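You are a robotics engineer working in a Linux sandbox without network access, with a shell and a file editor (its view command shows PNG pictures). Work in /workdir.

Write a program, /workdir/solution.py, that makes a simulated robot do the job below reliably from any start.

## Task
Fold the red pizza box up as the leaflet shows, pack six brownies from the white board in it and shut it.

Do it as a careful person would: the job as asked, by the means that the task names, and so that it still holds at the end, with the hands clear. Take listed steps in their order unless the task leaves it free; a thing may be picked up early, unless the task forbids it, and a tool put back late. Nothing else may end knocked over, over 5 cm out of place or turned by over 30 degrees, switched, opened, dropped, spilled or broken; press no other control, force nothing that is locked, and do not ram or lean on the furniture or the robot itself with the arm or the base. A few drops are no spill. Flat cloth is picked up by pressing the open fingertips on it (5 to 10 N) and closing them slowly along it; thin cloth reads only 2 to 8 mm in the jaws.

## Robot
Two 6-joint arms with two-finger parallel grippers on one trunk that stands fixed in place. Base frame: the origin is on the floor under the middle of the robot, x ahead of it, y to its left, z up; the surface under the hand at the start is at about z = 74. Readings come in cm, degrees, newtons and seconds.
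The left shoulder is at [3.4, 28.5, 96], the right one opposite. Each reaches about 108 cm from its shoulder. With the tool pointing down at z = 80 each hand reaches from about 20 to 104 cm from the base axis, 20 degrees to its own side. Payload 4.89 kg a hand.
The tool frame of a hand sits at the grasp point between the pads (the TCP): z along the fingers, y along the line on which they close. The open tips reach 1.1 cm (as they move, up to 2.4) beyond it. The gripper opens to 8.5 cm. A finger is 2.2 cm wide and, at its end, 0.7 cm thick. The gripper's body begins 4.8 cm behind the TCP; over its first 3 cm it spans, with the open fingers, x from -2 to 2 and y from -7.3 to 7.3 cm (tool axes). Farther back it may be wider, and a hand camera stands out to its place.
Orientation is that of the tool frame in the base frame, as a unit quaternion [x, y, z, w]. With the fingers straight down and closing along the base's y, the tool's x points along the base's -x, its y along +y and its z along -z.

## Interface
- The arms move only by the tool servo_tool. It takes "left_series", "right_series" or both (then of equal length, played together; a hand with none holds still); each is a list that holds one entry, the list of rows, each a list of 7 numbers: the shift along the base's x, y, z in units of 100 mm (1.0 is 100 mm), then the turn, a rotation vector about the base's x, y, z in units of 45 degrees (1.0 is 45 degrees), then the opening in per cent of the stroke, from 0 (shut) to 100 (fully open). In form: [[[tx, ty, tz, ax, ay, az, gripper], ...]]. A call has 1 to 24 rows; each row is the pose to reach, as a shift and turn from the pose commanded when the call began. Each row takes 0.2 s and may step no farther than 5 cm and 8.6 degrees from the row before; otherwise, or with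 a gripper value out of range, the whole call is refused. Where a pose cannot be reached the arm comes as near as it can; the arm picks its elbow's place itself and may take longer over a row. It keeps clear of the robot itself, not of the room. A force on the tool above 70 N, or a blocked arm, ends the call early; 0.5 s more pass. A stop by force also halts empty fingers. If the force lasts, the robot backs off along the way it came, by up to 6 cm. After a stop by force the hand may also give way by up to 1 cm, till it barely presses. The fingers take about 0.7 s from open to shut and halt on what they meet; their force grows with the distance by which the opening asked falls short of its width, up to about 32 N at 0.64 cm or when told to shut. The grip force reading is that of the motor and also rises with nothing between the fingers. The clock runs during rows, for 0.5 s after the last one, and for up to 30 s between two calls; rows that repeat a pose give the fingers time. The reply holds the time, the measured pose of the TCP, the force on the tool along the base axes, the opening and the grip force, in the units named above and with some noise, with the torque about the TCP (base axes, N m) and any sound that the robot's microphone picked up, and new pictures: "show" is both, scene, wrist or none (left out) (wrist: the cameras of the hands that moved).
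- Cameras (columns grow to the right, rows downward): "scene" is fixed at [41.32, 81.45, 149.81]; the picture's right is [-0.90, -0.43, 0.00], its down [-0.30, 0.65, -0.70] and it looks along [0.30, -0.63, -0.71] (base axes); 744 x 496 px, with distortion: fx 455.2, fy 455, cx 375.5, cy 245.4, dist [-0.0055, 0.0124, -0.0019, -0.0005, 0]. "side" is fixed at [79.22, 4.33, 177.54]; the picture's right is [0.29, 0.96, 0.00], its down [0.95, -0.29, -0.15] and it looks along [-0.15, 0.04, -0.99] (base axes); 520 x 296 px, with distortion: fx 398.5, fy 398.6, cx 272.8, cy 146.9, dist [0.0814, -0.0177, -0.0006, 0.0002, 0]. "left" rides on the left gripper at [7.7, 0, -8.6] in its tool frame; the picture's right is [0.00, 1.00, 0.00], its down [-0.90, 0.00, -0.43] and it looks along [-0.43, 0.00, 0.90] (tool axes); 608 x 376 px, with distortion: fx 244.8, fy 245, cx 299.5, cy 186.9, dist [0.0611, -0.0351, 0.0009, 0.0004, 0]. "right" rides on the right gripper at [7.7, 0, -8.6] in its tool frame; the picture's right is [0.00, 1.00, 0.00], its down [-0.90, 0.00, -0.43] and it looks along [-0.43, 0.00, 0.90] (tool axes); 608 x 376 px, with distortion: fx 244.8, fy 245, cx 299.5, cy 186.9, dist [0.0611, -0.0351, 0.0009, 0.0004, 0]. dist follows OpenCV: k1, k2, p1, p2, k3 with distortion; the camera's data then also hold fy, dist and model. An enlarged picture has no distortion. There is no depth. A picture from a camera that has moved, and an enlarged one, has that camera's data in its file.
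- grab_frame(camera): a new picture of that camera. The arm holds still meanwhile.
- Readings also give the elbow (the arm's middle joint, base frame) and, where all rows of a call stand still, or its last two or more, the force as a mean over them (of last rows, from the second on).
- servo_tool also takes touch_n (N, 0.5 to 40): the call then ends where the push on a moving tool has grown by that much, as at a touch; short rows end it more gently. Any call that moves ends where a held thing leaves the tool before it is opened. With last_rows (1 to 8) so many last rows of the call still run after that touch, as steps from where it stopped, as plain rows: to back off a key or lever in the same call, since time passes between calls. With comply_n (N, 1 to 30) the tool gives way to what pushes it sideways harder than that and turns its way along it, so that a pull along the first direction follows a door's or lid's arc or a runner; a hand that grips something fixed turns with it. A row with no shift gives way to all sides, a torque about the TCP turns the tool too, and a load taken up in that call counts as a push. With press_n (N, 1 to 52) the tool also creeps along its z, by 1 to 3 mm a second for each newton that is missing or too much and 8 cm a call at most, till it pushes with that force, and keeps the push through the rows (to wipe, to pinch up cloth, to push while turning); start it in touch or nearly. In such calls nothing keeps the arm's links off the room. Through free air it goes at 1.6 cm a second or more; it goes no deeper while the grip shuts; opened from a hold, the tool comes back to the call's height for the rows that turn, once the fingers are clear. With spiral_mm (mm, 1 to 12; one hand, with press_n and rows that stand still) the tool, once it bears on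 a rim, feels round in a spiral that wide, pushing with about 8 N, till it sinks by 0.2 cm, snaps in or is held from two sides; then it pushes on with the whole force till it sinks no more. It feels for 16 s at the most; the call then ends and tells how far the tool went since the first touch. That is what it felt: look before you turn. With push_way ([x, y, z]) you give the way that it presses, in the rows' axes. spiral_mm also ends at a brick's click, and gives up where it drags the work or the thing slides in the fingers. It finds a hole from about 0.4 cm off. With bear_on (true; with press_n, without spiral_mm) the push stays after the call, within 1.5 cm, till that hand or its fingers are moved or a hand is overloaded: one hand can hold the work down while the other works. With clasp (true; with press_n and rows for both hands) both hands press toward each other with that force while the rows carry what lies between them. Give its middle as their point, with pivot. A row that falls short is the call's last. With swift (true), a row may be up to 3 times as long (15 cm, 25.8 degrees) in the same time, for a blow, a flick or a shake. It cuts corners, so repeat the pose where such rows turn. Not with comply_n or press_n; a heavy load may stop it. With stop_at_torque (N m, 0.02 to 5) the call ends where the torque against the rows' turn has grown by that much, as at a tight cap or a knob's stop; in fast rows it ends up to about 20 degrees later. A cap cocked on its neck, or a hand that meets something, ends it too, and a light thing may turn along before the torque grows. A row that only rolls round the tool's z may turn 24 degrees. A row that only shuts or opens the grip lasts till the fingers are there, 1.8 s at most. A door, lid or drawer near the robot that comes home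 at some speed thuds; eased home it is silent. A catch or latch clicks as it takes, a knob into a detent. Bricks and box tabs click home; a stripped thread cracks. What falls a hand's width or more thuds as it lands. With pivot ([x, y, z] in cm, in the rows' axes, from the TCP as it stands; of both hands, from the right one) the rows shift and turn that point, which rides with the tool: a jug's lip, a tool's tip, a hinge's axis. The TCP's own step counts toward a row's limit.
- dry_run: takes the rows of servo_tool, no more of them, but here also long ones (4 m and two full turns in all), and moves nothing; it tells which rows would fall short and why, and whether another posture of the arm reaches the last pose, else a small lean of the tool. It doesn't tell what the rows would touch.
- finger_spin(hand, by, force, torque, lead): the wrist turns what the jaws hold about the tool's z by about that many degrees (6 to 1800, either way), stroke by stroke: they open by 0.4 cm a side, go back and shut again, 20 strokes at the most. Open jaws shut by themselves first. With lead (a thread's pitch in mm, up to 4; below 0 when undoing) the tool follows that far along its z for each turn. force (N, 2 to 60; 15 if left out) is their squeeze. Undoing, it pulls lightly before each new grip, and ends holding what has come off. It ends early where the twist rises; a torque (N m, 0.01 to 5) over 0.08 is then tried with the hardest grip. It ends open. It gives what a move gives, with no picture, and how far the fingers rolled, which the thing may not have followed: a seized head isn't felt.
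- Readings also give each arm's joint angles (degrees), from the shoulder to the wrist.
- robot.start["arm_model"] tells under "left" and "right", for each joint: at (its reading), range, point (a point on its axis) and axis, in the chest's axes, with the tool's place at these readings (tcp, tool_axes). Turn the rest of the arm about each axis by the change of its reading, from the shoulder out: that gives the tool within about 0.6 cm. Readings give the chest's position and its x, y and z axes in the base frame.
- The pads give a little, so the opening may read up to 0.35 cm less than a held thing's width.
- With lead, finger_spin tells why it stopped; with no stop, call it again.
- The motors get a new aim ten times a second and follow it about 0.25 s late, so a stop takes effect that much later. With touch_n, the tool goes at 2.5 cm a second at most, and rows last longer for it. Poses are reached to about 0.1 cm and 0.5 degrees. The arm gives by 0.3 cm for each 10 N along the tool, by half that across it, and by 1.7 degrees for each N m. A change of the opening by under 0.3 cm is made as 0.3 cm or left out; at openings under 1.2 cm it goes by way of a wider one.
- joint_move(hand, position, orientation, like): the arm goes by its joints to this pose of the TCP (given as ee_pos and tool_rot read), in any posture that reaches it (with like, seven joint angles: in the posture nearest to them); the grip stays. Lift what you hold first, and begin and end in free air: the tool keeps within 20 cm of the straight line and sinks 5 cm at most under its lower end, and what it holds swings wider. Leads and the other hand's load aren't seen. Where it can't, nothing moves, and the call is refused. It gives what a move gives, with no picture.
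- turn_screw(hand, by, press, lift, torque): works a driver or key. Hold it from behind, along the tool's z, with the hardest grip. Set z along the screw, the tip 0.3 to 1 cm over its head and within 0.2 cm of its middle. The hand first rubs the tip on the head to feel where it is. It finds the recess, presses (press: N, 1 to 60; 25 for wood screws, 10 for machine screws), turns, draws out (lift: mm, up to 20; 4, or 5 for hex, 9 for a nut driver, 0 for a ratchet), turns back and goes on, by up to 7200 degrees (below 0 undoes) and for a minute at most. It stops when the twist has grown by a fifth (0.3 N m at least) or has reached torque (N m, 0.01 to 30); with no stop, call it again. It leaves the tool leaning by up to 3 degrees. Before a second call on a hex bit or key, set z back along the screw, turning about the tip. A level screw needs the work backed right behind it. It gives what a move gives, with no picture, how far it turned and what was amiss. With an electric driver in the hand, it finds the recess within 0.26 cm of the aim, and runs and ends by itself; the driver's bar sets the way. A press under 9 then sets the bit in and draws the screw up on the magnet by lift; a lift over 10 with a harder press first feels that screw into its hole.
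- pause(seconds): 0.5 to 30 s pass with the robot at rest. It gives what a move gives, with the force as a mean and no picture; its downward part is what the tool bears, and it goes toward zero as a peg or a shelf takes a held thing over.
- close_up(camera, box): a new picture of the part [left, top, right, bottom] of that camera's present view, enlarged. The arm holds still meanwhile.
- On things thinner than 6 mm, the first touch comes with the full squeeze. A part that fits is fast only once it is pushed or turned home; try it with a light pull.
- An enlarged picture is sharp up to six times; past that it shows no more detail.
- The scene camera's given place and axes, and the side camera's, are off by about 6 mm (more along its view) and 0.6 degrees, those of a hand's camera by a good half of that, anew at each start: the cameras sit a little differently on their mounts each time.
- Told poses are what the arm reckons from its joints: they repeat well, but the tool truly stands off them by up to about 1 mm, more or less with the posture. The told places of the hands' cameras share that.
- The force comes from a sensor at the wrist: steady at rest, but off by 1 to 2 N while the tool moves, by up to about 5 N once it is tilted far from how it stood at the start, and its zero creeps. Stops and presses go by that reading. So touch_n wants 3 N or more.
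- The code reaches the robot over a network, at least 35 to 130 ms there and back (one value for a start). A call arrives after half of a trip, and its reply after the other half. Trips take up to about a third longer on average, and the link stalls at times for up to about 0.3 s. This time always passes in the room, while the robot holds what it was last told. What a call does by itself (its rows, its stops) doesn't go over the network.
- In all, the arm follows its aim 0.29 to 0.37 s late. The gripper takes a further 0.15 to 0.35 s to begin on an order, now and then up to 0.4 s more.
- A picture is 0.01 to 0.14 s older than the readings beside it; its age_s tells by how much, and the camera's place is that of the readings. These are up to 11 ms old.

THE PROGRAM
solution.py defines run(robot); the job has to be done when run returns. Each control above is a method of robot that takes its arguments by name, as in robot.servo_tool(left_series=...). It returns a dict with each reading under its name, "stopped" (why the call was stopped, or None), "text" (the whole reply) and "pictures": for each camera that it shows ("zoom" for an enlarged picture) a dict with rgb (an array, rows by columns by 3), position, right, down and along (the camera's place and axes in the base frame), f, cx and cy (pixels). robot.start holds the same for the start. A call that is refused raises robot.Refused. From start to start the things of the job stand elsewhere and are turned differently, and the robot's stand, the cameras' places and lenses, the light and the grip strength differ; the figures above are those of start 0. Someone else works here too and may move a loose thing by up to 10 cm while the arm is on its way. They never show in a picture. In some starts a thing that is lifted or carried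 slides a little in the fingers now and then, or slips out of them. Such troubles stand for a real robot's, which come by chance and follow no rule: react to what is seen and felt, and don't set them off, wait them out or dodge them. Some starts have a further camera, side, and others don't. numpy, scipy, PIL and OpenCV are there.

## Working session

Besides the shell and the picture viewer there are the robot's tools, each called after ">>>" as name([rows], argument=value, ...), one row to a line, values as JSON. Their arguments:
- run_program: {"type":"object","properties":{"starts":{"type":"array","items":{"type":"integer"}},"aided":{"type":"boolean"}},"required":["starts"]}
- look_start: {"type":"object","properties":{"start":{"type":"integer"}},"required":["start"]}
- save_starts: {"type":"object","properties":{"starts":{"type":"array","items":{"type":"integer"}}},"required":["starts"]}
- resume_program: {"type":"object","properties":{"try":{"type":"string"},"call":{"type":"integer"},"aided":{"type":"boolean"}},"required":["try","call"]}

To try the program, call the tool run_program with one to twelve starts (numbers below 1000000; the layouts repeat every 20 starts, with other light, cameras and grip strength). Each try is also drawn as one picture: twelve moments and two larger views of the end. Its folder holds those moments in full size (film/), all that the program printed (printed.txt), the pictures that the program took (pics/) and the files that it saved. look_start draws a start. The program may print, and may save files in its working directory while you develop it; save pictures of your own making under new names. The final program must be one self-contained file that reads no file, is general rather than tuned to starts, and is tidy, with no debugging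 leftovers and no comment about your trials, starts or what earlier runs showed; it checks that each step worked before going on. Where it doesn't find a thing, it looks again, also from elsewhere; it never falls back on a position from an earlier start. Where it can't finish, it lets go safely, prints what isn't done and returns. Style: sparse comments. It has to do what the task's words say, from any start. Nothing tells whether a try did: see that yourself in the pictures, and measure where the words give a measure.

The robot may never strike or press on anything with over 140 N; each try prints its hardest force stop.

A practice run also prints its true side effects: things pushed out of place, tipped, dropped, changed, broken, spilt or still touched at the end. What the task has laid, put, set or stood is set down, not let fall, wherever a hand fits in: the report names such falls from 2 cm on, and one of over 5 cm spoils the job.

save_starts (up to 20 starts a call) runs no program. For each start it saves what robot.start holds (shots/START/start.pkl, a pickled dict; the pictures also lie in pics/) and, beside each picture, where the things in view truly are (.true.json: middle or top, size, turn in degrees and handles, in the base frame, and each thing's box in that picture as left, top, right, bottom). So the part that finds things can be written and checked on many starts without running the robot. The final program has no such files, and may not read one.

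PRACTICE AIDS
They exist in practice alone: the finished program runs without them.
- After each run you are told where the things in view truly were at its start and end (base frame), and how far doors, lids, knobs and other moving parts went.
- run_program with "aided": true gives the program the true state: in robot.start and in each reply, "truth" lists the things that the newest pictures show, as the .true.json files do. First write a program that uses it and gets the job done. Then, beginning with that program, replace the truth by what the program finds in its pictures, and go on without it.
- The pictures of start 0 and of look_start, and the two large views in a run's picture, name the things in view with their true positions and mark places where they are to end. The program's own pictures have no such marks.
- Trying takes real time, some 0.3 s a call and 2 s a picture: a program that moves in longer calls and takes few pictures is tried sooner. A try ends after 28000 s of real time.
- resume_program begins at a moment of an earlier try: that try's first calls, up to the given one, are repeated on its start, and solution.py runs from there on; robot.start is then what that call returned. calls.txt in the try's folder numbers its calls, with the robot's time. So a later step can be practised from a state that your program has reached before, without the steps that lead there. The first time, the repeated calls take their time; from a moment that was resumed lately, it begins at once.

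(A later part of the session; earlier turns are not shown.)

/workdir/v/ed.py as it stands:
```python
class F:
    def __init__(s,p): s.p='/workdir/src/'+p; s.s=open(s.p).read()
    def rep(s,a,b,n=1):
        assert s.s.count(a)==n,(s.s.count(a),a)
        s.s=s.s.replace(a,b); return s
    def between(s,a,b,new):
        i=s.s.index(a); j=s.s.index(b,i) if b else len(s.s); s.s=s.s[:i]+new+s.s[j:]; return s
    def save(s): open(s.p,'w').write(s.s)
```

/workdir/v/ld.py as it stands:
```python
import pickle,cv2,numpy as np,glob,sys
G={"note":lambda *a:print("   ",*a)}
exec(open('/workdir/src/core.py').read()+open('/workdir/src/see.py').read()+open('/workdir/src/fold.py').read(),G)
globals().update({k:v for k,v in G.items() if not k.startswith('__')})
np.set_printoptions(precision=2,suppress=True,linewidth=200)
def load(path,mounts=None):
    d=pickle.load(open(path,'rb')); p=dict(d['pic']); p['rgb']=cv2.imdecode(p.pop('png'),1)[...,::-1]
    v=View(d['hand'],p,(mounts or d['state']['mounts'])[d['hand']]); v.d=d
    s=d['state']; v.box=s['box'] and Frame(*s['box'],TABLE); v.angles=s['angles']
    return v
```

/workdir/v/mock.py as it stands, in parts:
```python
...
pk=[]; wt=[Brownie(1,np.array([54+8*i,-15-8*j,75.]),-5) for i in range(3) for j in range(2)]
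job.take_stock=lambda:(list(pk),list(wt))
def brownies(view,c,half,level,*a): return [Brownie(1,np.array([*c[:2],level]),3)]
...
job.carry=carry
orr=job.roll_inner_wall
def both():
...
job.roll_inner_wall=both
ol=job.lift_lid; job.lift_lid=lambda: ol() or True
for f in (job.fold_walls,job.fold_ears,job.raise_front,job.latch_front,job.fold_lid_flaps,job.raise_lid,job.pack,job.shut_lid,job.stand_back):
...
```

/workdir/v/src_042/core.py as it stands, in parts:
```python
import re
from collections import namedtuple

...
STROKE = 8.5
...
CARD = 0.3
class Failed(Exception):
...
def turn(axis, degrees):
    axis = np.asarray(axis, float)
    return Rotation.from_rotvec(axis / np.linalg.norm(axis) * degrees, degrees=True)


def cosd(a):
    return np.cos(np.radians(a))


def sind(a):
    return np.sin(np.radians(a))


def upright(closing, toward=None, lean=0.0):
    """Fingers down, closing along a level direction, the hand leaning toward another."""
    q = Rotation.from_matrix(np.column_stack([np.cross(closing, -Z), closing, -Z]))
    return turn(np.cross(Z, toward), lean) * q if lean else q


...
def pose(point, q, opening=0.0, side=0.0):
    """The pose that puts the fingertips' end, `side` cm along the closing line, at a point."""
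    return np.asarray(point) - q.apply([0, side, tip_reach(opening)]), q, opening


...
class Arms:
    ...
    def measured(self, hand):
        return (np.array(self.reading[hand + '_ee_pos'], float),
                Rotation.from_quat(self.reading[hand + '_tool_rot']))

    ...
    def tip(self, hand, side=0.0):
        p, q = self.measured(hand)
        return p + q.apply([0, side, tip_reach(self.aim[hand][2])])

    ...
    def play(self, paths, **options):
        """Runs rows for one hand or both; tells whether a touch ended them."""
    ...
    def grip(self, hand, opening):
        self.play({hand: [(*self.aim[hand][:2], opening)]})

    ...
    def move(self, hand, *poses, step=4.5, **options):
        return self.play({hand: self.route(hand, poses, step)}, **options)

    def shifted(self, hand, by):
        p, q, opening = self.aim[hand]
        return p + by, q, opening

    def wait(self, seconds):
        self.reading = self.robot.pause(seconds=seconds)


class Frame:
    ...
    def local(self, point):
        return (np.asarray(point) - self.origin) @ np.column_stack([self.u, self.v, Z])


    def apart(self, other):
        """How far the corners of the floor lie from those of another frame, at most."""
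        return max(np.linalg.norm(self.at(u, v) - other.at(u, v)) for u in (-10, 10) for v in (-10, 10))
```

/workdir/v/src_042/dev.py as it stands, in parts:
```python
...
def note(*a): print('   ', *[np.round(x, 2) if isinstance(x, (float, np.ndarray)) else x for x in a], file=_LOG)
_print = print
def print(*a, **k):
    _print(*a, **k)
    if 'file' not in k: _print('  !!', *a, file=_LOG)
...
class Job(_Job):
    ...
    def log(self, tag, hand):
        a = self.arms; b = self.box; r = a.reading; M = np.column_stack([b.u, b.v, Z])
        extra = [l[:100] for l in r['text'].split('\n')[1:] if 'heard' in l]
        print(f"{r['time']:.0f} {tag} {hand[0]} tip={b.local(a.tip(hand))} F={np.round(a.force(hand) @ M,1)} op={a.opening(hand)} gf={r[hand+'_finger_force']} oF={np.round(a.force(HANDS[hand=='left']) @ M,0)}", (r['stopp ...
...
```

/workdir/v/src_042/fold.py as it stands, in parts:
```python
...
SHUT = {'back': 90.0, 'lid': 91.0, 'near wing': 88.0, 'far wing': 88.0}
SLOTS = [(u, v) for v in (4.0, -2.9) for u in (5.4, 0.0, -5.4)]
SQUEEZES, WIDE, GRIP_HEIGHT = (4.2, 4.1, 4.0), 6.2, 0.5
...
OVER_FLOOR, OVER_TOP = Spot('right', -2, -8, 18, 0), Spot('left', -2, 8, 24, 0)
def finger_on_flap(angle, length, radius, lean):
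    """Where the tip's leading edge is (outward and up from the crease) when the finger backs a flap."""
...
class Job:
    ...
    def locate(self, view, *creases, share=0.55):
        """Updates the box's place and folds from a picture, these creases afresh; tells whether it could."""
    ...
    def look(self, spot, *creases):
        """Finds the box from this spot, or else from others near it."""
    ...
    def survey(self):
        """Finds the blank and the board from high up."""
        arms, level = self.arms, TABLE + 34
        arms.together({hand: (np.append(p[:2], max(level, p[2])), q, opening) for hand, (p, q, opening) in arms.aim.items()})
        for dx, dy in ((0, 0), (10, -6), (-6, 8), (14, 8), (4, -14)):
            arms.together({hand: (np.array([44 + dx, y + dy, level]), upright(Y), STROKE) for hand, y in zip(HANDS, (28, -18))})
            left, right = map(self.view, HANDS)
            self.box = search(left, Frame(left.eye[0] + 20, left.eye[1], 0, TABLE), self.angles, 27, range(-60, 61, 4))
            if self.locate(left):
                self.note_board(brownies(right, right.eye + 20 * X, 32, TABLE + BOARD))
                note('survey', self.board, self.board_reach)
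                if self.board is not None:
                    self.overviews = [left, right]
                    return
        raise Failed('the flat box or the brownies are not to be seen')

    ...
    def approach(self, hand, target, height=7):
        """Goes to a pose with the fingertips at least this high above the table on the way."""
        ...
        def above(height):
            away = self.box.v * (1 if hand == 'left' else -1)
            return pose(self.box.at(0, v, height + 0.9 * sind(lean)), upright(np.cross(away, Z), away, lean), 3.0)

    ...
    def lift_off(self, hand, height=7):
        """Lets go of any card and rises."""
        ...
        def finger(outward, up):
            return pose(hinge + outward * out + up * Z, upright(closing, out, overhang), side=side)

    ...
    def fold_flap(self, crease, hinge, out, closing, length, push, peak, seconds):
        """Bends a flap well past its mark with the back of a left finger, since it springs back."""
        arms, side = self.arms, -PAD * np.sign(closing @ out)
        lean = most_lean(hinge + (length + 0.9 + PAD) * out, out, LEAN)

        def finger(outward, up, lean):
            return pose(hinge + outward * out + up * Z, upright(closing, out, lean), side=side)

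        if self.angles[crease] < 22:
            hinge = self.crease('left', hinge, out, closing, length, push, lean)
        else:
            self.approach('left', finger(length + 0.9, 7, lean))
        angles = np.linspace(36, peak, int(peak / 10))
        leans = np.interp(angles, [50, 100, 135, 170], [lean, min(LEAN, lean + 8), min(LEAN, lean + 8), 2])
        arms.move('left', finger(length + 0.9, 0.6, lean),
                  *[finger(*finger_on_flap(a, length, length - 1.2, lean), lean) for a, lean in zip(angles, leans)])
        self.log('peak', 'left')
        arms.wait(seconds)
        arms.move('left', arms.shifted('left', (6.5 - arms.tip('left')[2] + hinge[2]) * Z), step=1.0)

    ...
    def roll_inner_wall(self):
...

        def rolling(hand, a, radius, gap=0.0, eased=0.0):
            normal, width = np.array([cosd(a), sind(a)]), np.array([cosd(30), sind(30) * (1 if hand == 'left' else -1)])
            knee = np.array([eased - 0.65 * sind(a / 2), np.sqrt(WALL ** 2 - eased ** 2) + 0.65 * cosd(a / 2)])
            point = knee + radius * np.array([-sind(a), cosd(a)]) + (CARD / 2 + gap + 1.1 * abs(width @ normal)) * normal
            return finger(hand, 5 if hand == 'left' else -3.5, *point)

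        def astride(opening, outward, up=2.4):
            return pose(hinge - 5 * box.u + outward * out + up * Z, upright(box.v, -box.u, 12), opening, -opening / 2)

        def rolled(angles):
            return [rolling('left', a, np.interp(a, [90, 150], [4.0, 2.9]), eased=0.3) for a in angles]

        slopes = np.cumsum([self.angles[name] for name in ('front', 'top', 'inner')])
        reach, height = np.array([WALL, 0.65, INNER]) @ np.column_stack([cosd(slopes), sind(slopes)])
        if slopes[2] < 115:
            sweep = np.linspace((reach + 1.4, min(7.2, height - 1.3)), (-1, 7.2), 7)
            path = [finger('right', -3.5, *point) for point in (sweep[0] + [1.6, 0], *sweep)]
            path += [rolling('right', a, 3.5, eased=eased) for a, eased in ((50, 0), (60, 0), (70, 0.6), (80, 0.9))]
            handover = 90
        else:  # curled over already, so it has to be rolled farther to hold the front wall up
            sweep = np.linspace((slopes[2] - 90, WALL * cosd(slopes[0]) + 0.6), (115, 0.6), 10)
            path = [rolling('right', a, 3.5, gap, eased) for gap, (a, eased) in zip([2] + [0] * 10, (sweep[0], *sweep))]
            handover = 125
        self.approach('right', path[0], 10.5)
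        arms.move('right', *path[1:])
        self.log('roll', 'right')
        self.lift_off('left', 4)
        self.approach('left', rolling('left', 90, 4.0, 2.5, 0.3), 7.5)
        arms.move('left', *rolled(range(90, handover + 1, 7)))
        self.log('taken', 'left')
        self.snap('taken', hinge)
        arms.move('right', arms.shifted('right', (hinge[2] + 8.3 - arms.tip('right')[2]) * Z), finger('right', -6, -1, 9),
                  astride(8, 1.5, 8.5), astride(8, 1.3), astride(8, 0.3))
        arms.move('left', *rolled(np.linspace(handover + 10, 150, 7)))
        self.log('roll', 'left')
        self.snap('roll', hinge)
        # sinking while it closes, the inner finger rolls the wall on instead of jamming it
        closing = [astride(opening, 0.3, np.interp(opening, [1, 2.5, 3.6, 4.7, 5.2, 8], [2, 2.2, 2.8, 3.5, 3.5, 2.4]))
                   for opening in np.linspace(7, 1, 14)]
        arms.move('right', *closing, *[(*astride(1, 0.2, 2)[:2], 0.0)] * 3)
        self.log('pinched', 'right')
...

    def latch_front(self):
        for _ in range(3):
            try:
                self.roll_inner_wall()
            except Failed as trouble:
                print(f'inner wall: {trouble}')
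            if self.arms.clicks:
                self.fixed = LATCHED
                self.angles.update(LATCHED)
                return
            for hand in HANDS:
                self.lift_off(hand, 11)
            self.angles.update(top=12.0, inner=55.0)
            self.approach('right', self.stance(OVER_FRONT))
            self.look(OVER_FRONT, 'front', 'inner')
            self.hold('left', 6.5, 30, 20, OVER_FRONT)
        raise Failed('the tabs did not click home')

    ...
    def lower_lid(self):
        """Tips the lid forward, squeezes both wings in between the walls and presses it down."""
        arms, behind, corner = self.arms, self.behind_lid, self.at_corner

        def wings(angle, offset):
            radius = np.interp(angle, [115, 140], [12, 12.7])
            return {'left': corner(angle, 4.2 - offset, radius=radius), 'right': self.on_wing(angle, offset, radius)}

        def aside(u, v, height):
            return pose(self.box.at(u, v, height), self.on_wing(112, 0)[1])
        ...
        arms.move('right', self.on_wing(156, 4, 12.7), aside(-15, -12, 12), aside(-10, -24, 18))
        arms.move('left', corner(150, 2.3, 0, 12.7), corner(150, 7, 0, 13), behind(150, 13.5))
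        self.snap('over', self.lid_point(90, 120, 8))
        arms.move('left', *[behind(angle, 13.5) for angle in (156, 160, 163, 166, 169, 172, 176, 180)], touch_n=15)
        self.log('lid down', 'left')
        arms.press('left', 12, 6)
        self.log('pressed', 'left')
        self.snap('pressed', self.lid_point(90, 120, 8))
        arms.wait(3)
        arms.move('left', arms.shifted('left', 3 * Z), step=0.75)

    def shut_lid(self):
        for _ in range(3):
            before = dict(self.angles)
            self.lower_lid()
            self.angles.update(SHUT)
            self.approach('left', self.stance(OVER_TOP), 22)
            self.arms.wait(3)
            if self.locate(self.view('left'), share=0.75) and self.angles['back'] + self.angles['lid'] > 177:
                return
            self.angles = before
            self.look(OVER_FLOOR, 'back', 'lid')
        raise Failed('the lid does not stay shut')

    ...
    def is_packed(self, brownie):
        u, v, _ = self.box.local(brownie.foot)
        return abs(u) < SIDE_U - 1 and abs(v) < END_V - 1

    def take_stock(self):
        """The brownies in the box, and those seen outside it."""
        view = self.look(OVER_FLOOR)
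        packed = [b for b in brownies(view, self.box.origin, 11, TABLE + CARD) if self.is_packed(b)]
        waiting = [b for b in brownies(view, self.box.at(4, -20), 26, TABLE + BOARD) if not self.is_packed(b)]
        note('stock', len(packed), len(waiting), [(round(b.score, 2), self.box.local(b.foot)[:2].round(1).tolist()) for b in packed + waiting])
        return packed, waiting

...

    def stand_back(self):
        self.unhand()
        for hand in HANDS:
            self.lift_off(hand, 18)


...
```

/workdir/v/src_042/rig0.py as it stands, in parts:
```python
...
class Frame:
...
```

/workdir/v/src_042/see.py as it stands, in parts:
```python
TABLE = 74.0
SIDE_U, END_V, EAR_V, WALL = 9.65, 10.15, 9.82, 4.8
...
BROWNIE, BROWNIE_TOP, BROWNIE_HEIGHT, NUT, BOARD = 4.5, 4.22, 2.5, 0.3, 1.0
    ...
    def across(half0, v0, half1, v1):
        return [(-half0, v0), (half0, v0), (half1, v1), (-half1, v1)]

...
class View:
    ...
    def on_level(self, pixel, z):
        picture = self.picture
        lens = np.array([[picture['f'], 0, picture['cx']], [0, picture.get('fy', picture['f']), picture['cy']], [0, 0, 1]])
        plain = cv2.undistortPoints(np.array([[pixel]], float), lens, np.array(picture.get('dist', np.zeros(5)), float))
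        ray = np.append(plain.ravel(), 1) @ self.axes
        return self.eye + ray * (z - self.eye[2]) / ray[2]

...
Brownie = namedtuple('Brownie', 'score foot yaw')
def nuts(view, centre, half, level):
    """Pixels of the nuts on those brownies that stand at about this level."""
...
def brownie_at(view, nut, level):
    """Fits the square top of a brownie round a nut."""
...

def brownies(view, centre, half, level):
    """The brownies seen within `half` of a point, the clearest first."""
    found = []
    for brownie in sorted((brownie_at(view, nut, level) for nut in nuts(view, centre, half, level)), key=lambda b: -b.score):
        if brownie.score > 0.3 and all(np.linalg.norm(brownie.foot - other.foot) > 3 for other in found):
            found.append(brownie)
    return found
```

```bash
cd /workdir && cat > v/e_pack.py <<'E'
import sys; sys.path.insert(0,'v')
from ed import F
f=F('see.py')
f.between('def brownies(view', None, '''def brownies(view, centre, half, levels=(TABLE + CARD, TABLE + BOARD)):
    """The brownies seen within `half` of a point, the clearest first."""
    found, seen = [], [brownie_at(view, nut, level) for level in levels for nut in nuts(view, centre, half, level)]
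    for brownie in sorted(seen, key=lambda b: -b.score):
        if brownie.score > 0.3 and all(distance(brownie.foot, other.foot) > 3 for other in found):
            found.append(brownie)
    return found
''')
f.save()
f=F('core.py')
f.rep('''def upright(closing''','''def distance(a, b):
    """Between two points, as seen from above."""
    return np.hypot(a[0] - b[0], a[1] - b[1])


def upright(closing''')
f.rep('''Z])


    def apart''','''Z])

    def apart''')
f.save()
f=F('fold.py')
f.rep("SLOTS = [(u, v) for v in (4.0, -2.9) for u in (5.4, 0.0, -5.4)]","SLOTS = [(u, v) for v in (4.3, -2.6) for u in (5.4, -5.4, 0.0)]\nGATE = 0.0, -14.5  # where a brownie waits before it crosses the front wall")
f.rep("right.eye + 20 * X, 32, TABLE + BOARD))","right.eye + 20 * X, 32, [TABLE + BOARD]))")
# flap approach
f.rep("angles = np.linspace(36, peak, int(peak / 10))","angles = np.linspace(44, peak, int(peak / 10))")
f.rep('''        arms.move('left', finger(length + 0.9, 0.6, lean),
                  *[finger(*finger_on_flap(a, length, length - 1.2, lean), lean) for a, lean in zip(angles, leans)])
''','''        arms.move('left', finger(length + 0.9, 0.65, lean), step=2)
        arms.move('left', *[finger(*finger_on_flap(a, length, length - 1.2, lean), lean) for a, lean in zip(angles, leans)], step=1.0)
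''')
# latch
f.rep("def rolling(hand, a, radius, gap=0.0, eased=0.0):","def rolling(hand, a, radius, gap=0.0, eased=0.85):")
f.rep("np.interp(a, [90, 150], [4.0, 2.9]), eased=0.3) for","np.interp(a, [90, 150], [4.0, 2.9])) for")
f.rep("((50, 0), (60, 0), (70, 0.6), (80, 0.9))","((50, 0), (60, 0.3), (70, 1.0), (80, 1.5))")
f.rep("(115, 0.6), 10)","(115, 1.2), 10)")
f.rep("rolling('left', 90, 4.0, 2.5, 0.3)","rolling('left', 90, 4.0, 2.5)")
f.rep("astride(8, 1.5, 8.5), astride(8, 1.3), astride(8, 0.3))","astride(8, 2.0, 8.5), astride(8, 1.8), astride(8, 0.8))")
f.rep('''    def latch_front(self):
        for _ in range(3):''','''    def latch_front(self):
        for _ in range(5):''')
# lid
f.rep('''"""Tips the lid forward, squeezes both wings in between the walls and presses it down."""''','''"""Tips the lid forward, squeezes both wings in between the walls and presses it; tells whether it went home."""''')
f.rep('''        arms.wait(3)
        arms.move('left', arms.shifted('left', 3 * Z), step=0.75)
''','''        arms.wait(3)
        home = arms.tip('left')[2] < TABLE + WALL + 0.5
        arms.move('left', arms.shifted('left', 3 * Z), step=0.75)
        return home
''')
f.rep('''            before = dict(self.angles)
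            self.lower_lid()
''','''            before, home = dict(self.angles), self.lower_lid()
''')
f.rep("if self.locate(self.view('left'), share=0.75) and","if home and self.locate(self.view('left'), share=0.75) and")
f.between("    def take_stock(self):","    def stand_back(self):",'''    def find_packed(self):
        view = self.look(OVER_FLOOR)
        packed = [b for b in brownies(view, self.box.origin, 11, [TABLE + CARD]) if self.is_packed(b)]
        note('packed', [(round(float(b.score), 2), self.box.local(b.foot)[:2].round(1).tolist()) for b in packed])
        return packed

    def find_waiting(self):
        for dx, dy in ((1, 0), (-7, 8), (9, -8), (-7, -8), (9, 8)):
            self.approach('right', pose(self.board + [dx, dy, 20], upright(Y), STROKE))
            view = self.view('right')
            waiting = [b for b in brownies(view, view.eye + 8 * X, 28) if not self.is_packed(b)]
            note('waiting', [(round(float(b.score), 2), self.box.local(b.foot).round(1).tolist()) for b in waiting])
            if waiting:
                return waiting
        return []

    def gripping(self, brownie, others):
        """The hand's turn, its slide along the brownie and its opening that leave most room for the fingers."""
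        def hand(angle):
            return upright(turn(Z, self.box.yaw + angle).apply(Y))

        def worth(way):
            angle, slide, opening = way
            fingers = brownie.foot + hand(angle).apply([(x - slide, side * y, 0) for x in (-1.1, 0, 1.1) for side in (-1, 1)
                                                        for y in np.linspace(2.5, opening / 2 + 1.35, 4)])
            u, v, _ = np.abs(self.box.local(fingers)).T
            gaps = [np.abs(np.maximum(u - SIDE_U, v - 9.75)) - 0.5]
            gaps += [np.abs(turn(Z, -b.yaw).apply(fingers - b.foot)[:, :2]).max(1) - BROWNIE / 2 for b in others]
            return min(np.min(gaps), 0.35) - 0.2 * abs(slide) - 0.2 * (WIDE - opening) - abs(angle) / 1000

        offset = (brownie.yaw - self.box.yaw + 45) % 90 - 45
        angle, slide, opening = max(itertools.product(offset + np.array([0, -90, 90]), (0, -0.5, 0.5, -1, 1), (WIDE, 5.4)), key=worth)
        return hand(angle), slide, opening

    def hover(self, brownie, others):
        """Brings the open hand over a brownie, and after it if it is moved. Returns where it is and how to take it."""
        for _ in range(5):
            q, _, _ = self.gripping(brownie, others)
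            # with the camera right above it, no wall hides it and its level does not matter
            self.approach('right', pose(np.append(brownie.foot[:2], TABLE + 12) - q.apply([6, 0, 0]), q, WIDE))
            near = [b for b in brownies(self.view('right'), brownie.foot, 13) if all(distance(b.foot, o.foot) > 2.5 for o in others)]
            if not near:
                break
            before, brownie = brownie, min(near, key=lambda b: distance(b.foot, brownie.foot))
            note('over', brownie.score, brownie.foot, brownie.foot - before.foot, brownie.yaw)
            if distance(brownie.foot, before.foot) > 2:
                continue
            q, slide, opening = self.gripping(brownie, others)
            self.arms.move('right', pose(np.append(brownie.foot[:2], TABLE + 7) - q.apply([slide, 0, 0]), q, opening))
            seen = self.nuts_below(self.view('right'), TABLE + BOARD / 2)
            note('hover', slide, opening, [np.round(n, 2) for n in seen if abs(n[1]) < 2])
            if any(abs(x - slide) < 1.2 and abs(y) < 0.5 for x, y in seen):
                return slide
        raise Failed('the brownie is gone')

    def nuts_below(self, view, level):
        """Where the nuts of brownies at this level appear from the right fingertips: toward the camera, and across."""
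        (_, q), tip = self.arms.measured('right'), self.arms.tip('right')
        return [q.inv().apply(view.on_level(nut, level + BROWNIE_HEIGHT) - tip)[:2] for nut in nuts(view, tip, 5.5, level)]

    def nut_in_hand(self, view):
        """How far toward the camera the nut between the fingers appears; it does so the more, the lower it hangs."""
        seen = self.nuts_below(view, self.arms.tip('right')[2] - GRIP_HEIGHT)
        note('nut', [np.round(n, 2) for n in seen if abs(n[1]) < 2])
        return max((x for x, y in seen if abs(y) < 0.8 and -2 < x < 3.4), default=np.inf)

    def pick(self, squeeze):
        """Feels for what the brownie under the hand stands on, and grips it lightly just above that."""
        arms = self.arms
        (_, q, opening), tip = arms.aim['right'], arms.tip('right')

        def beside(z, opening):
            return pose(np.append(tip[:2], z), q, opening)

        arms.move('right', beside(TABLE - 0.4, opening), step=0.5, touch_n=3)
        self.log('ground', 'right')
        ground = arms.tip('right')[2]
        if ground > TABLE + BOARD + 0.6:
            raise Failed('no room for the fingers')
        arms.move('right', beside(ground + 0.3, opening), beside(ground + 0.3, 5.0))
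        arms.play({'right': [beside(ground + GRIP_HEIGHT, squeeze)] * 4})
        self.log('brownie', 'right')

    def carry(self, slot, slide):
        """Takes the gripped brownie just clear of the front wall and sets it down at a place in the box."""
        arms, (_, grasp, squeeze), tip = self.arms, self.arms.aim['right'], self.arms.tip('right')
        seated, sag = min(self.nut_in_hand(self.view('right')), slide + 0.2), 0.0

        def sagging(view):
            nut = self.nut_in_hand(view)
            if nut - seated > 1.3:
                arms.carrying = False
                raise Failed('the brownie slipped from the fingers')
            return max(0, 1.25 * (nut - seated))

        def over(place, height):
            q = upright(self.box.v)
            return pose(self.box.at(*place, height + GRIP_HEIGHT + sag) - q.apply([slide, 0, 0]), q, squeeze)

        start = self.box.local(tip)[:2]
        arms.carrying = True
        arms.move('right', arms.shifted('right', Z), pose(np.append(tip[:2], TABLE + 5.8 + GRIP_HEIGHT), grasp, squeeze), step=1.5)
        sag = sagging(self.view('right'))
        arms.move('right', over(start, 5.8) if np.abs(start).max() < SIDE_U else over(GATE, 5.8), step=3)
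        sag = sagging(self.view('right'))
        for _ in range(3):
            arms.move('right', over(self.box.local(arms.tip('right') + arms.aim['right'][1].apply([slide, 0, 0]))[:2], 5.8), over(slot, 5.8), step=3)
            before, view = self.box, self.view('right')
            sag = sagging(view)
            if not self.locate(view, share=0.45) or self.box.apart(before) < 1.2:
                break
        arms.move('right', over(slot, CARD + 0.05), step=0.5, touch_n=3)
        self.log('set', 'right')
        if arms.tip('right')[2] > TABLE + CARD + GRIP_HEIGHT + sag + 1.2:
            raise Failed('something is in the way')
        arms.carrying = False
        arms.grip('right', 5.6)
        arms.move('right', arms.shifted('right', 6.5 * Z), step=3)

    def pack(self):
        def at(brownie, slot):
            return distance(brownie.foot, self.box.at(*slot)) < 1.5

        def blocks(brownie, slot):
            half = BROWNIE / 2 * (abs(cosd(brownie.yaw - self.box.yaw)) + abs(sind(brownie.yaw - self.box.yaw)))
            return (np.abs(self.box.local(brownie.foot)[:2] - slot) < half + np.array([2.3, 3.4])).all()

        filled, misses = [], 0
        for _ in range(20):
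            packed = self.find_packed()
            filled = [slot for slot in filled if any(at(brownie, slot) for brownie in packed)]
            if len(filled) == len(SLOTS):
                return
            # one that fell into the box is taken up again and set down properly
            loose = [brownie for brownie in packed if not any(at(brownie, slot) for slot in filled)] or self.find_waiting()
            brownie = min(loose, key=lambda b: distance(b.foot, self.box.at(*GATE)), default=None)
            slots = [slot for slot in SLOTS if not any(blocks(b, slot) for b in packed if b is not brownie)]
            if brownie is None or not slots:
                break
            try:
                slide = self.hover(brownie, [b for b in packed + loose if b is not brownie])
                self.pick(SQUEEZES[min(misses, 2)])
                self.carry(slots[0], slide)
                filled, misses = filled + slots[:1], 0
            except Failed as trouble:
                print(f'brownie: {trouble}')
                self.unhand()
                misses += 1
        raise Failed(f'only {len(filled)} brownies are in their places')

    def unhand(self):
        """Opens the right hand, having set down what may still be in it."""
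        arms = self.arms
        if arms.carrying:
            arms.carrying = False
            if self.nut_in_hand(self.view('right')) < 1.6:
                arms.move('right', arms.shifted('right', (TABLE + 1 - arms.tip('right')[2]) * Z), step=0.3, touch_n=3)
            arms.grip('right', 5.6)
        self.lift_off('right')

''')
f.save()
f=F('core.py'); f.rep("import re\n","import itertools\nimport re\n"); f.save()
E
python3 v/e_pack.py && grep -n "def sagging" -B8 -A28 src/fold.py | head -5
```

```text
719-        arms.play({'right': [beside(ground + GRIP_HEIGHT, squeeze)] * 4})
720-        self.log('brownie', 'right')
721-
722-    def carry(self, slot, slide):
723-        """Takes the gripped brownie just clear of the front wall and sets it down at a place in the box."""
```

```bash
cd /workdir && cat > v/e_pack2.py <<'E'
import sys; sys.path.insert(0,'v')
from ed import F
f=F('fold.py')
f.between("    def nut_in_hand(self, view):","    def pick(self",'''    def nut_in_hand(self, view, slide=0.0):
        """How far toward the camera the nut between the fingers appears; it does so the more, the lower it hangs."""
        seen = self.nuts_below(view, self.arms.tip('right')[2] - GRIP_HEIGHT)
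        note('nut', [np.round(n, 2) for n in seen if abs(n[1]) < 2])
        return max((x - slide for x, y in seen if abs(y) < 0.8 and -1.5 < x - slide < 3.4), default=np.inf)

''')
f.between("    def carry(self, slot","    def unhand(self):",'''    def carry(self, slot, slide):
        """Takes the gripped brownie just clear of the front wall and sets it down at a place in the box."""
        arms, (_, grasp, squeeze), tip = self.arms, self.arms.aim['right'], self.arms.tip('right')
        seated, sag = min(self.nut_in_hand(self.view('right'), slide), 0.2), 0.0

        def sagging(view):
            nut = self.nut_in_hand(view, slide)
            if nut - seated > 1.3:
                raise Failed('the brownie slipped from the fingers')
            return max(0, 1.25 * (nut - seated))

        def over(place, height=5.8):
            q = upright(self.box.v)
            return pose(self.box.at(*place, height + GRIP_HEIGHT + sag) - q.apply([slide, 0, 0]), q, squeeze)

        place = self.box.local(tip)[:2]
        place = place if np.abs(place).max() < SIDE_U else GATE
        arms.carrying = True
        arms.move('right', arms.shifted('right', Z), pose(np.append(tip[:2], TABLE + 6.3), grasp, squeeze), over(place), step=2.5)
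        sag = sagging(self.view('right'))
        for _ in range(3):
            arms.move('right', over(place), over(slot), step=2.5)
            place, before, view = slot, self.box, self.view('right')
            sag = sagging(view)
            if not self.locate(view, share=0.45) or self.box.apart(before) < 1.2:
                break
        arms.move('right', over(slot, 4), over(slot, CARD + 0.05), step=0.5, touch_n=3)
        self.log('set', 'right')
        if arms.tip('right')[2] > TABLE + CARD + GRIP_HEIGHT + sag + 1.2:
            raise Failed('something is in the way')
        arms.carrying = False
        arms.grip('right', 5.6)
        arms.move('right', arms.shifted('right', 6.5 * Z), step=3)

    def pack(self):
        def blocks(brownie, slot):
            half = BROWNIE / 2 * (abs(cosd(brownie.yaw - self.box.yaw)) + abs(sind(brownie.yaw - self.box.yaw)))
            return (np.abs(self.box.local(brownie.foot)[:2] - slot) < half + np.array([2.3, 3.4])).all()

        def seat(brownie):
            slots = [slot for slot in SLOTS if blocks(brownie, slot)]
            return slots[0] if len(slots) == 1 and distance(brownie.foot, self.box.at(*slots[0])) < 1.5 else None

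        filled, misses = set(), 0
        for _ in range(20):
            packed = self.find_packed()
            filled &= set(map(seat, packed))
            if len(filled) == len(SLOTS):
                return
            # one that fell into the box is taken up again and set down properly
            loose = [brownie for brownie in packed if seat(brownie) not in filled] or self.find_waiting()
            loose.sort(key=lambda brownie: distance(brownie.foot, self.box.at(*GATE)))
            moves = [(b, slot) for b in loose for slot in SLOTS if not any(blocks(o, slot) for o in packed if o is not b)]
            if not moves:
                break
            brownie, slot = moves[0]
            try:
                slide = self.hover(brownie, [b for b in packed + loose if b is not brownie])
                self.pick(SQUEEZES[min(misses, 2)])
                self.carry(slot, slide)
                filled, misses = filled | {slot}, 0
            except Failed as trouble:
                print(f'brownie: {trouble}')
                self.unhand()
                misses += 1
        raise Failed(f'only {len(filled)} brownies are in their places')

''')
f.rep('''Returns where it is and how to take it."""''','''Returns the hand's slide along it."""''')
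f.rep("if self.nut_in_hand(self.view('right')) < 1.6:","if self.nut_in_hand(self.view('right')) < 1.1:")
f.save()
m=open('v/mock.py').read()
i=m.index('job.take_stock='); j=m.index('orr=job.roll')
m=m[:i]+'''job.find_packed=lambda:list(pk); job.find_waiting=lambda:list(wt)
def brownies(view,c,half,*a): return [Brownie(1,np.array([*c[:2],75.]),3)]
oc=job.carry; job.nuts_below=lambda *a:[np.array([0.1,0.1])]
def carry(slot,slide): oc(slot,slide); wt.pop(); pk.append(Brownie(1,job.box.at(*slot),0)); _print(slot)
job.carry=carry
'''+m[j:]
open('v/mock.py','w').write(m)
E
python3 v/e_pack2.py && ./b.sh m0 && python3 v/mock.py; cd v; cat > t_grip.py <<'E'
from ld import *
import time
job=Job.__new__(Job); job.box=Frame(50,0,0,74)
def B(u,v,yaw=0,z=0.3): return Brownie(1,job.box.at(u,v,z),yaw)
back=[B(u,4.3) for u in (5.4,-5.4,0)]
for name,b,o in [('board',B(0,-22,-12,1),[B(7.8,-22,-5,1),B(0,-30,3,1)]),('outside',B(0,-12.6,4,0),back),('outside2',B(0,-14.5,4,0),back)]+[(f'in {v}',B(0,v,2),back+[B(5.4,-2.6),B(-5.4,-2.6)]) for v in (-6.9,-6.3,-5.9,-5.5,-5.1,-4.5,-2.6)]+[('corner',B(3.5,-6.9,5),back),('corner2',B(5.5,-6.9,5),back),('backrow',back[0],back[1:]),('mid',B(0,-0.5),back),('mid2',B(0,-0.5),back+[B(5.4,-2.6),B(-5.4,-2.6)])]:
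    t=time.time(); q,s,op=job.gripping(b,o); print(name,q.apply(Y).round(2),s,op,round(time.time()-t,2))
E
python3 t_grip.py
```

```text
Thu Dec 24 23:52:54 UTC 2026
fold_walls 102 46
fold_ears 150 70
raise_front 172 83
latch_front 236 116
fold_lid_flaps 315 155
raise_lid 355 170
(5.4, 4.3)
(-5.4, 4.3)
(0.0, 4.3)
(5.4, -2.6)
(-5.4, -2.6)
(0.0, -2.6)
pack 457 230
board [0.21 0.98 0.  ] 0 6.2 0.01
outside [1.   0.07 0.  ] 0 6.2 0.01
outside2 [1.   0.07 0.  ] 0 6.2 0.01
in -6.9 [1.   0.03 0.  ] 0 6.2 0.01
in -6.3 [1.   0.03 0.  ] 0.5 6.2 0.01
in -5.9 [1.   0.03 0.  ] 0.5 6.2 0.01
in -5.5 [1.   0.03 0.  ] 1 6.2 0.01
in -5.1 [-0.03  1.    0.  ] 0 5.4 0.01
in -4.5 [-0.03  1.    0.  ] 0 6.2 0.01
in -2.6 [-0.03  1.    0.  ] 0 5.4 0.01
corner [1.   0.09 0.  ] 0 6.2 0.01
corner2 [-0.09  1.    0.  ] 0 6.2 0.01
backrow [0. 1. 0.] 0 6.2 0.01
mid [1. 0. 0.] 0 6.2 0.01
mid2 [1. 0. 0.] -1 6.2 0.01Traceback (most recent call last):
  File "/workdir/v/mock.py", line 48, in <module>
    f(); _print(f.__name__,round(robot.r['time']),robot.calls)
    ~^^
  File "<string>", line 1134, in shut_lid
Failed: the lid does not stay shut
```

```bash
cd /workdir && python3 - <<'E'
import sys; sys.path.insert(0,'v')
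from ed import F
f=F('fold.py')
f.rep("            gaps = [np.abs(np.maximum(u - SIDE_U, v - 9.75)) - 0.5]\n","            gaps = [np.minimum(9.4 - u, 9.2 - v) if self.is_packed(brownie) else np.maximum(u - 9.9, v - 10.3)]\n")
f.save()
m=open('v/mock.py').read()
m=m.replace("ol=job.lift_lid;","ll=job.lower_lid; job.lower_lid=lambda: ll() or True\nol=job.lift_lid;")
open('v/mock.py','w').write(m)
E
./b.sh m0 && python3 v/mock.py | tail -3; cd v; python3 t_grip.py | tail -8; cp -r ../src src_044
```

```text
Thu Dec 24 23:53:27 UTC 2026
pack 457 230
shut_lid 493 245
stand_back 493 246
in -5.1 [-0.03  1.    0.  ] 0 5.4 0.01
in -4.5 [-0.03  1.    0.  ] 0 6.2 0.01
in -2.6 [-0.03  1.    0.  ] 0 5.4 0.01
corner [1.   0.09 0.  ] 0 6.2 0.01
corner2 [1.   0.09 0.  ] 0 5.4 0.01
backrow [0. 1. 0.] 0 6.2 0.01
mid [1. 0. 0.] 0 6.2 0.01
mid2 [1. 0. 0.] -1 6.2 0.01
```

>>> run_program(starts=[13,4,9,10,15,16,17,19,1,8,12,18], aided=true)

```text
start 13: the program ran to its end; ended at 557 s after 343 calls; force stops 0; side effects: brownie1 was dropped, not set down; brownie was let fall 5 cm into its place; picture: runs/044_start13/film.png
truly, at the start (base frame, cm): red pizza box middle [52.8, 15.4, 74.2], turned -17.0 degrees; brownie middle [45.3, -19.2, 76.2], turned 75.0 degrees; red pizza box inside top [52.9, 15.5, 74.3], turned -17.0 degrees; brownie middle [59.2, -30.5, 76.2], turned 73.0 degrees; brownie middle [43.6, -27.0, 76.2], turned 72.0 degrees; brownie middle [51.4, -28.7, 76.2], turned 82.0 degrees; brownie middle [53.1, -20.9, 76.2], turned 79.0 degrees; brownie middle [60.9, -22.7, 76.2], turned 80.0 degrees; leaflet middle [79.6, 7.1, 87.3], turned -93.0 degrees; red pizza box right side middle [64.4, 11.9, 74.2], turned to -0.0 degrees (shut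 90.0, open 0.0); red pizza box right front ear middle [60.7, -0.3, 74.2], turned to -0.0 degrees (shut 90.0, open 0.0); red pizza box front wall middle [49.2, 3.3, 74.2], turned to 0.0 degrees (shut 90.0, open 0.0); red pizza box right back ear middle [67.9, 23.9, 74.2], turned to -0.0 degrees (shut 90.0, open 0.0); red pizza box wall top middle [48.4, 0.7, 74.2], turned to -0.0 degrees (shut 90.0, open 0.0); red pizza box inner wall middle [47.6, -1.9, 74.2], turned to -0.0 degrees (shut 90.0, open 0.0); red pizza box back wall middle [56.4, 27.4, 74.2], turned to 0.2 degrees (shut 90.0, open 0.0)
truly, at the end (base frame, cm): red pizza box middle [47.8, 1.8, 74.1], turned 0.0 degrees; brownie middle [53.3, 6.1, 75.5], turned 90.0 degrees; red pizza box inside top [47.8, 1.9, 74.3], turned 0.0 degrees; brownie middle [42.5, 6.1, 75.5], turned 90.0 degrees; brownie middle [47.9, 6.1, 75.5], turned 90.0 degrees; brownie middle [53.3, -0.7, 75.5], turned 90.0 degrees; brownie middle [45.0, -2.0, 75.5], turned -88.0 degrees; brownie middle [39.8, -0.7, 76.5], turned 90.0 degrees; red pizza box lid flap middle [47.8, 26.0, 93.2], turned to 99.9 degrees (shut 90.0, open 0.0); red pizza box right front ear middle [54.5, -8.1, 76.6], turned to 89.6 degrees (shut 90.0, open 0.0); red pizza box wall top middle [47.8, -8.1, 78.9], turned to 92.4 degrees (shut 90.0, open 0.0); white board middle [52.2, -24.8, 74.5], turned -103.0 degrees; red pizza box front wall middle [47.8, -8.4, 76.6], turned to 89.4 degrees (shut 90.0, open 0.0); red pizza box inner wall middle [47.8, -7.7, 76.6], turned to 86.7 degrees (shut 90.0, open 0.0); red pizza box right side middle [57.4, 1.8, 76.6], turned to 89.5 degrees (shut 90.0, open 0.0); red pizza box lid middle [47.8, 21.7, 84.7], turned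 to 12.2 degrees (shut 90.0, open 0.0)
truly, parts that move: red pizza box right side turns from 90 (shut) to 0 (open) degrees: -0 at the start, -0 to 131 on the way, 89.5 at the end; red pizza box right front ear turns from 90 (shut) to 0 (open) degrees: -0 at the start, -0 to 137.8 on the way, 89.6 at the end; red pizza box front wall turns from 90 (shut) to 0 (open) degrees: 0 at the start, 0 to 93 on the way, 89.4 at the end; red pizza box right back ear turns from 90 (shut) to 0 (open) degrees: -0 at the start, -0 to 160.9 on the way, 91.4 at the end; red pizza box wall top turns from 90 (shut) to 0 (open) degrees: -0 at the start, -0.4 to 94.4 on the way, 92.4 at the end; red pizza box inner wall turns from 90 (shut) to 0 (open) degrees: -0 at the start, -0 to 123.8 on the way, 86.7 at the end; red pizza box back wall turns from 90 (shut) to 0 (open) degrees: 0.2 at the start, -0.4 to 39.1 on the way, 39.1 at the end; skinning box front clip turns from 0 (shut) to 90 (open) degrees: 0 at the start, 0 to 0 on the way, 0 at the end
near wall: the edge slipped off the finger
brownie: stopped in row 5 (right hand): the held thing left the tool; the commanded pose is now the measured one
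brownie: something is in the way
Stopped: only 4 brownies are in their places. Not done: packing six brownies, shutting the lid.

start 4: the program ran to its end; ended at 629 s after 388 calls; force stops 0; side effects: none; picture: runs/044_start4/film.png
truly, at the start (base frame, cm): red pizza box middle [68.6, 15.7, 74.1], turned 7.0 degrees; brownie middle [71.5, -24.5, 76.2], turned 86.0 degrees; red pizza box inside top [68.5, 15.9, 74.3], turned 7.0 degrees; brownie middle [64.7, -15.4, 76.2], turned 79.0 degrees; brownie middle [63.5, -23.3, 76.2], turned 76.0 degrees; brownie middle [80.5, -17.8, 76.2], turned 84.0 degrees; brownie middle [72.6, -16.6, 76.2], turned 83.0 degrees; brownie middle [79.4, -25.7, 76.2], turned 77.0 degrees; skinning box right clip middle [56.7, -42.5, 74.6], turned to 0.0 degrees (shut 0.0, open 90.0); skinning box front clip middle [67.0, -35.1, 74.6], turned to 0.0 degrees (shut 0.0, open 90.0); red pizza box left side middle [56.6, 14.2, 74.1], turned to 0.0 degrees (shut 90.0, open 0.0); skinning box lid middle [67.0, -42.5, 75.7], turned -180.0 degrees; white board middle [72.0, -20.6, 74.5], turned -99.0 degrees; red pizza box left back ear middle [55.0, 26.6, 74.1], turned to 0.0 degrees (shut 90.0, open 0.0); red pizza box left front ear middle [58.2, 1.6, 74.1], turned to -0.0 degrees (shut 90.0, open 0.0); skinning box back clip middle [67.0, -49.9, 74.6], turned to 0.0 degrees (shut 0.0, open 90.0)
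truly, at the end (base frame, cm): red pizza box middle [62.9, 4.2, 74.1], turned -2.0 degrees; brownie middle [68.4, 8.1, 75.5], turned 88.0 degrees; red pizza box inside top [62.9, 4.4, 74.3], turned -2.0 degrees; brownie middle [57.8, 8.5, 75.5], turned 88.0 degrees; brownie middle [63.0, 8.4, 75.5], turned -2.0 degrees; brownie middle [68.2, 1.2, 75.5], turned 88.0 degrees; brownie middle [57.5, 1.6, 75.5], turned 88.0 degrees; brownie middle [62.9, 1.5, 75.5], turned 88.0 degrees; red pizza box lid middle [62.9, 4.7, 78.6], turned to 91.7 degrees (shut 90.0, open 0.0); red pizza box back wall middle [63.3, 14.3, 76.6], turned to 90.5 degrees (shut 90.0, open 0.0); red pizza box left back ear middle [56.3, 14.2, 76.6], turned to 90.4 degrees (shut 90.0, open 0.0); red pizza box left front ear middle [55.9, -5.4, 76.6], turned to 89.6 degrees (shut 90.0, open 0.0); red pizza box wall top middle [62.6, -5.6, 78.9], turned to 92.3 degrees (shut 90.0, open 0.0); red pizza box right back ear middle [70.2, 13.8, 76.6], turned to 90.7 degrees (shut 90.0, open 0.0); red pizza box left lid wing middle [53.7, 4.7, 76.7], turned to 87.8 degrees (shut 90.0, open 0.0); red pizza box front wall middle [62.6, -6.0, 76.6], turned to 89.4 degrees (shut 90.0, open 0.0)
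truly, parts that move: skinning box right clip turns from 0 (shut) to 90 (open) degrees: 0 at the start, 0 to 0 on the way, 0 at the end; skinning box front clip turns from 0 (shut) to 90 (open) degrees: 0 at the start, 0 to 0 on the way, 0 at the end; red pizza box left side turns from 90 (shut) to 0 (open) degrees: 0 at the start, 0 to 130.8 on the way, 89.4 at the end; red pizza box left back ear turns from 90 (shut) to 0 (open) degrees: 0 at the start, 0 to 158.8 on the way, 90.4 at the end; red pizza box left front ear turns from 90 (shut) to 0 (open) degrees: -0 at the start, -0.2 to 134.9 on the way, 89.6 at the end; skinning box back clip turns from 0 (shut) to 90 (open) degrees: 0 at the start, 0 to 0 on the way, 0 at the end; red pizza box back wall turns from 90 (shut) to 0 (open) degrees: -0 at the start, -0.2 to 90.5 on the way, 90.5 at the end; red pizza box front wall turns from 90 (shut) to 0 (open) degrees: -0 at the start, -0 to 90.7 on the way, 89.4 at the end
brownie: stopped in row 1 (right hand): the held thing left the tool; the commanded pose is now the measured one
brownie: stopped in row 10 (right hand): the held thing left the tool; the commanded pose is now the measured one
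brownie: the brownie slipped from the fingers
The box is folded, packed with six brownies and shut.

start 9: the program ran to its end; ended at 610 s after 345 calls; force stops 0; side effects: none; picture: runs/044_start9/film.png
truly, at the start (base frame, cm): red pizza box middle [50.7, 15.6, 74.1], turned -11.0 degrees; brownie middle [56.4, -17.0, 76.2], turned 83.0 degrees; red pizza box inside top [50.8, 15.8, 74.3], turned -11.0 degrees; brownie middle [64.3, -18.3, 76.2], turned 84.0 degrees; brownie middle [47.2, -23.5, 76.2], turned 76.0 degrees; brownie middle [48.6, -15.7, 76.2], turned 79.0 degrees; brownie middle [63.0, -26.2, 76.2], turned 77.0 degrees; brownie middle [55.1, -24.9, 76.2], turned 86.0 degrees; skinning box front clip middle [52.0, -35.1, 74.6], turned to 0.0 degrees (shut 0.0, open 90.0); red pizza box right side middle [62.6, 13.3, 74.1], turned to 0.0 degrees (shut 90.0, open 0.0); red pizza box back wall middle [53.1, 28.0, 74.1], turned to -0.0 degrees (shut 90.0, open 0.0); skinning box lid middle [52.0, -42.5, 75.7], turned -180.0 degrees; skinning box left clip middle [62.3, -42.5, 74.6], turned to 0.0 degrees (shut 0.0, open 90.0); red pizza box right back ear middle [64.9, 25.6, 74.1], turned to 0.0 degrees (shut 90.0, open 0.0); red pizza box left side middle [38.9, 17.9, 74.1], turned to 0.0 degrees (shut 90.0, open 0.0); red pizza box front wall middle [48.3, 3.3, 74.1], turned to -0.0 degrees (shut 90.0, open 0.0)
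truly, at the end (base frame, cm): red pizza box middle [48.5, 4.5, 74.1], turned -1.0 degrees; brownie middle [53.9, 8.7, 75.5], turned 89.0 degrees; red pizza box inside top [48.5, 4.7, 74.3], turned -1.0 degrees; brownie middle [43.4, 8.9, 75.5], turned 89.0 degrees; brownie middle [48.6, 8.7, 75.5], turned 89.0 degrees; brownie middle [54.0, 1.6, 75.5], turned 89.0 degrees; brownie middle [43.1, 1.9, 75.5], turned 89.0 degrees; brownie middle [48.6, 1.9, 75.5], turned 89.0 degrees; red pizza box lid middle [48.5, 5.0, 78.6], turned to 91.6 degrees (shut 90.0, open 0.0); red pizza box back wall middle [48.7, 14.6, 76.6], turned to 90.6 degrees (shut 90.0, open 0.0); red pizza box left back ear middle [41.8, 14.4, 76.6], turned to 91.4 degrees (shut 90.0, open 0.0); red pizza box left front ear middle [41.5, -5.2, 76.6], turned to 89.6 degrees (shut 90.0, open 0.0); red pizza box wall top middle [48.3, -5.3, 78.9], turned to 92.5 degrees (shut 90.0, open 0.0); red pizza box right back ear middle [55.7, 14.0, 76.6], turned to 92.8 degrees (shut 90.0, open 0.0); red pizza box left lid wing middle [39.2, 4.9, 76.7], turned to 87.8 degrees (shut 90.0, open 0.0); red pizza box left side middle [38.8, 4.7, 76.6], turned to 89.5 degrees (shut 90.0, open 0.0)
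truly, parts that move: skinning box front clip turns from 0 (shut) to 90 (open) degrees: 0 at the start, 0 to 0 on the way, 0 at the end; red pizza box right side turns from 90 (shut) to 0 (open) degrees: 0 at the start, 0 to 131.1 on the way, 89.4 at the end; red pizza box back wall turns from 90 (shut) to 0 (open) degrees: -0 at the start, -0.2 to 90.6 on the way, 90.6 at the end; skinning box left clip turns from 0 (shut) to 90 (open) degrees: 0 at the start, 0 to 0 on the way, 0 at the end; red pizza box right back ear turns from 90 (shut) to 0 (open) degrees: 0 at the start, 0 to 160.5 on the way, 92.8 at the end; red pizza box left side turns from 90 (shut) to 0 (open) degrees: 0 at the start, 0 to 131.5 on the way, 89.5 at the end; red pizza box front wall turns from 90 (shut) to 0 (open) degrees: -0 at the start, -0 to 90.9 on the way, 89.4 at the end; skinning box right clip turns from 0 (shut) to 90 (open) degrees: 0 at the start, 0 to 0 on the way, 0 at the end
The box is folded, packed with six brownies and shut.

start 10: the program ran to its end; ended at 601 s after 350 calls; force stops 0; side effects: none; picture: runs/044_start10/film.png
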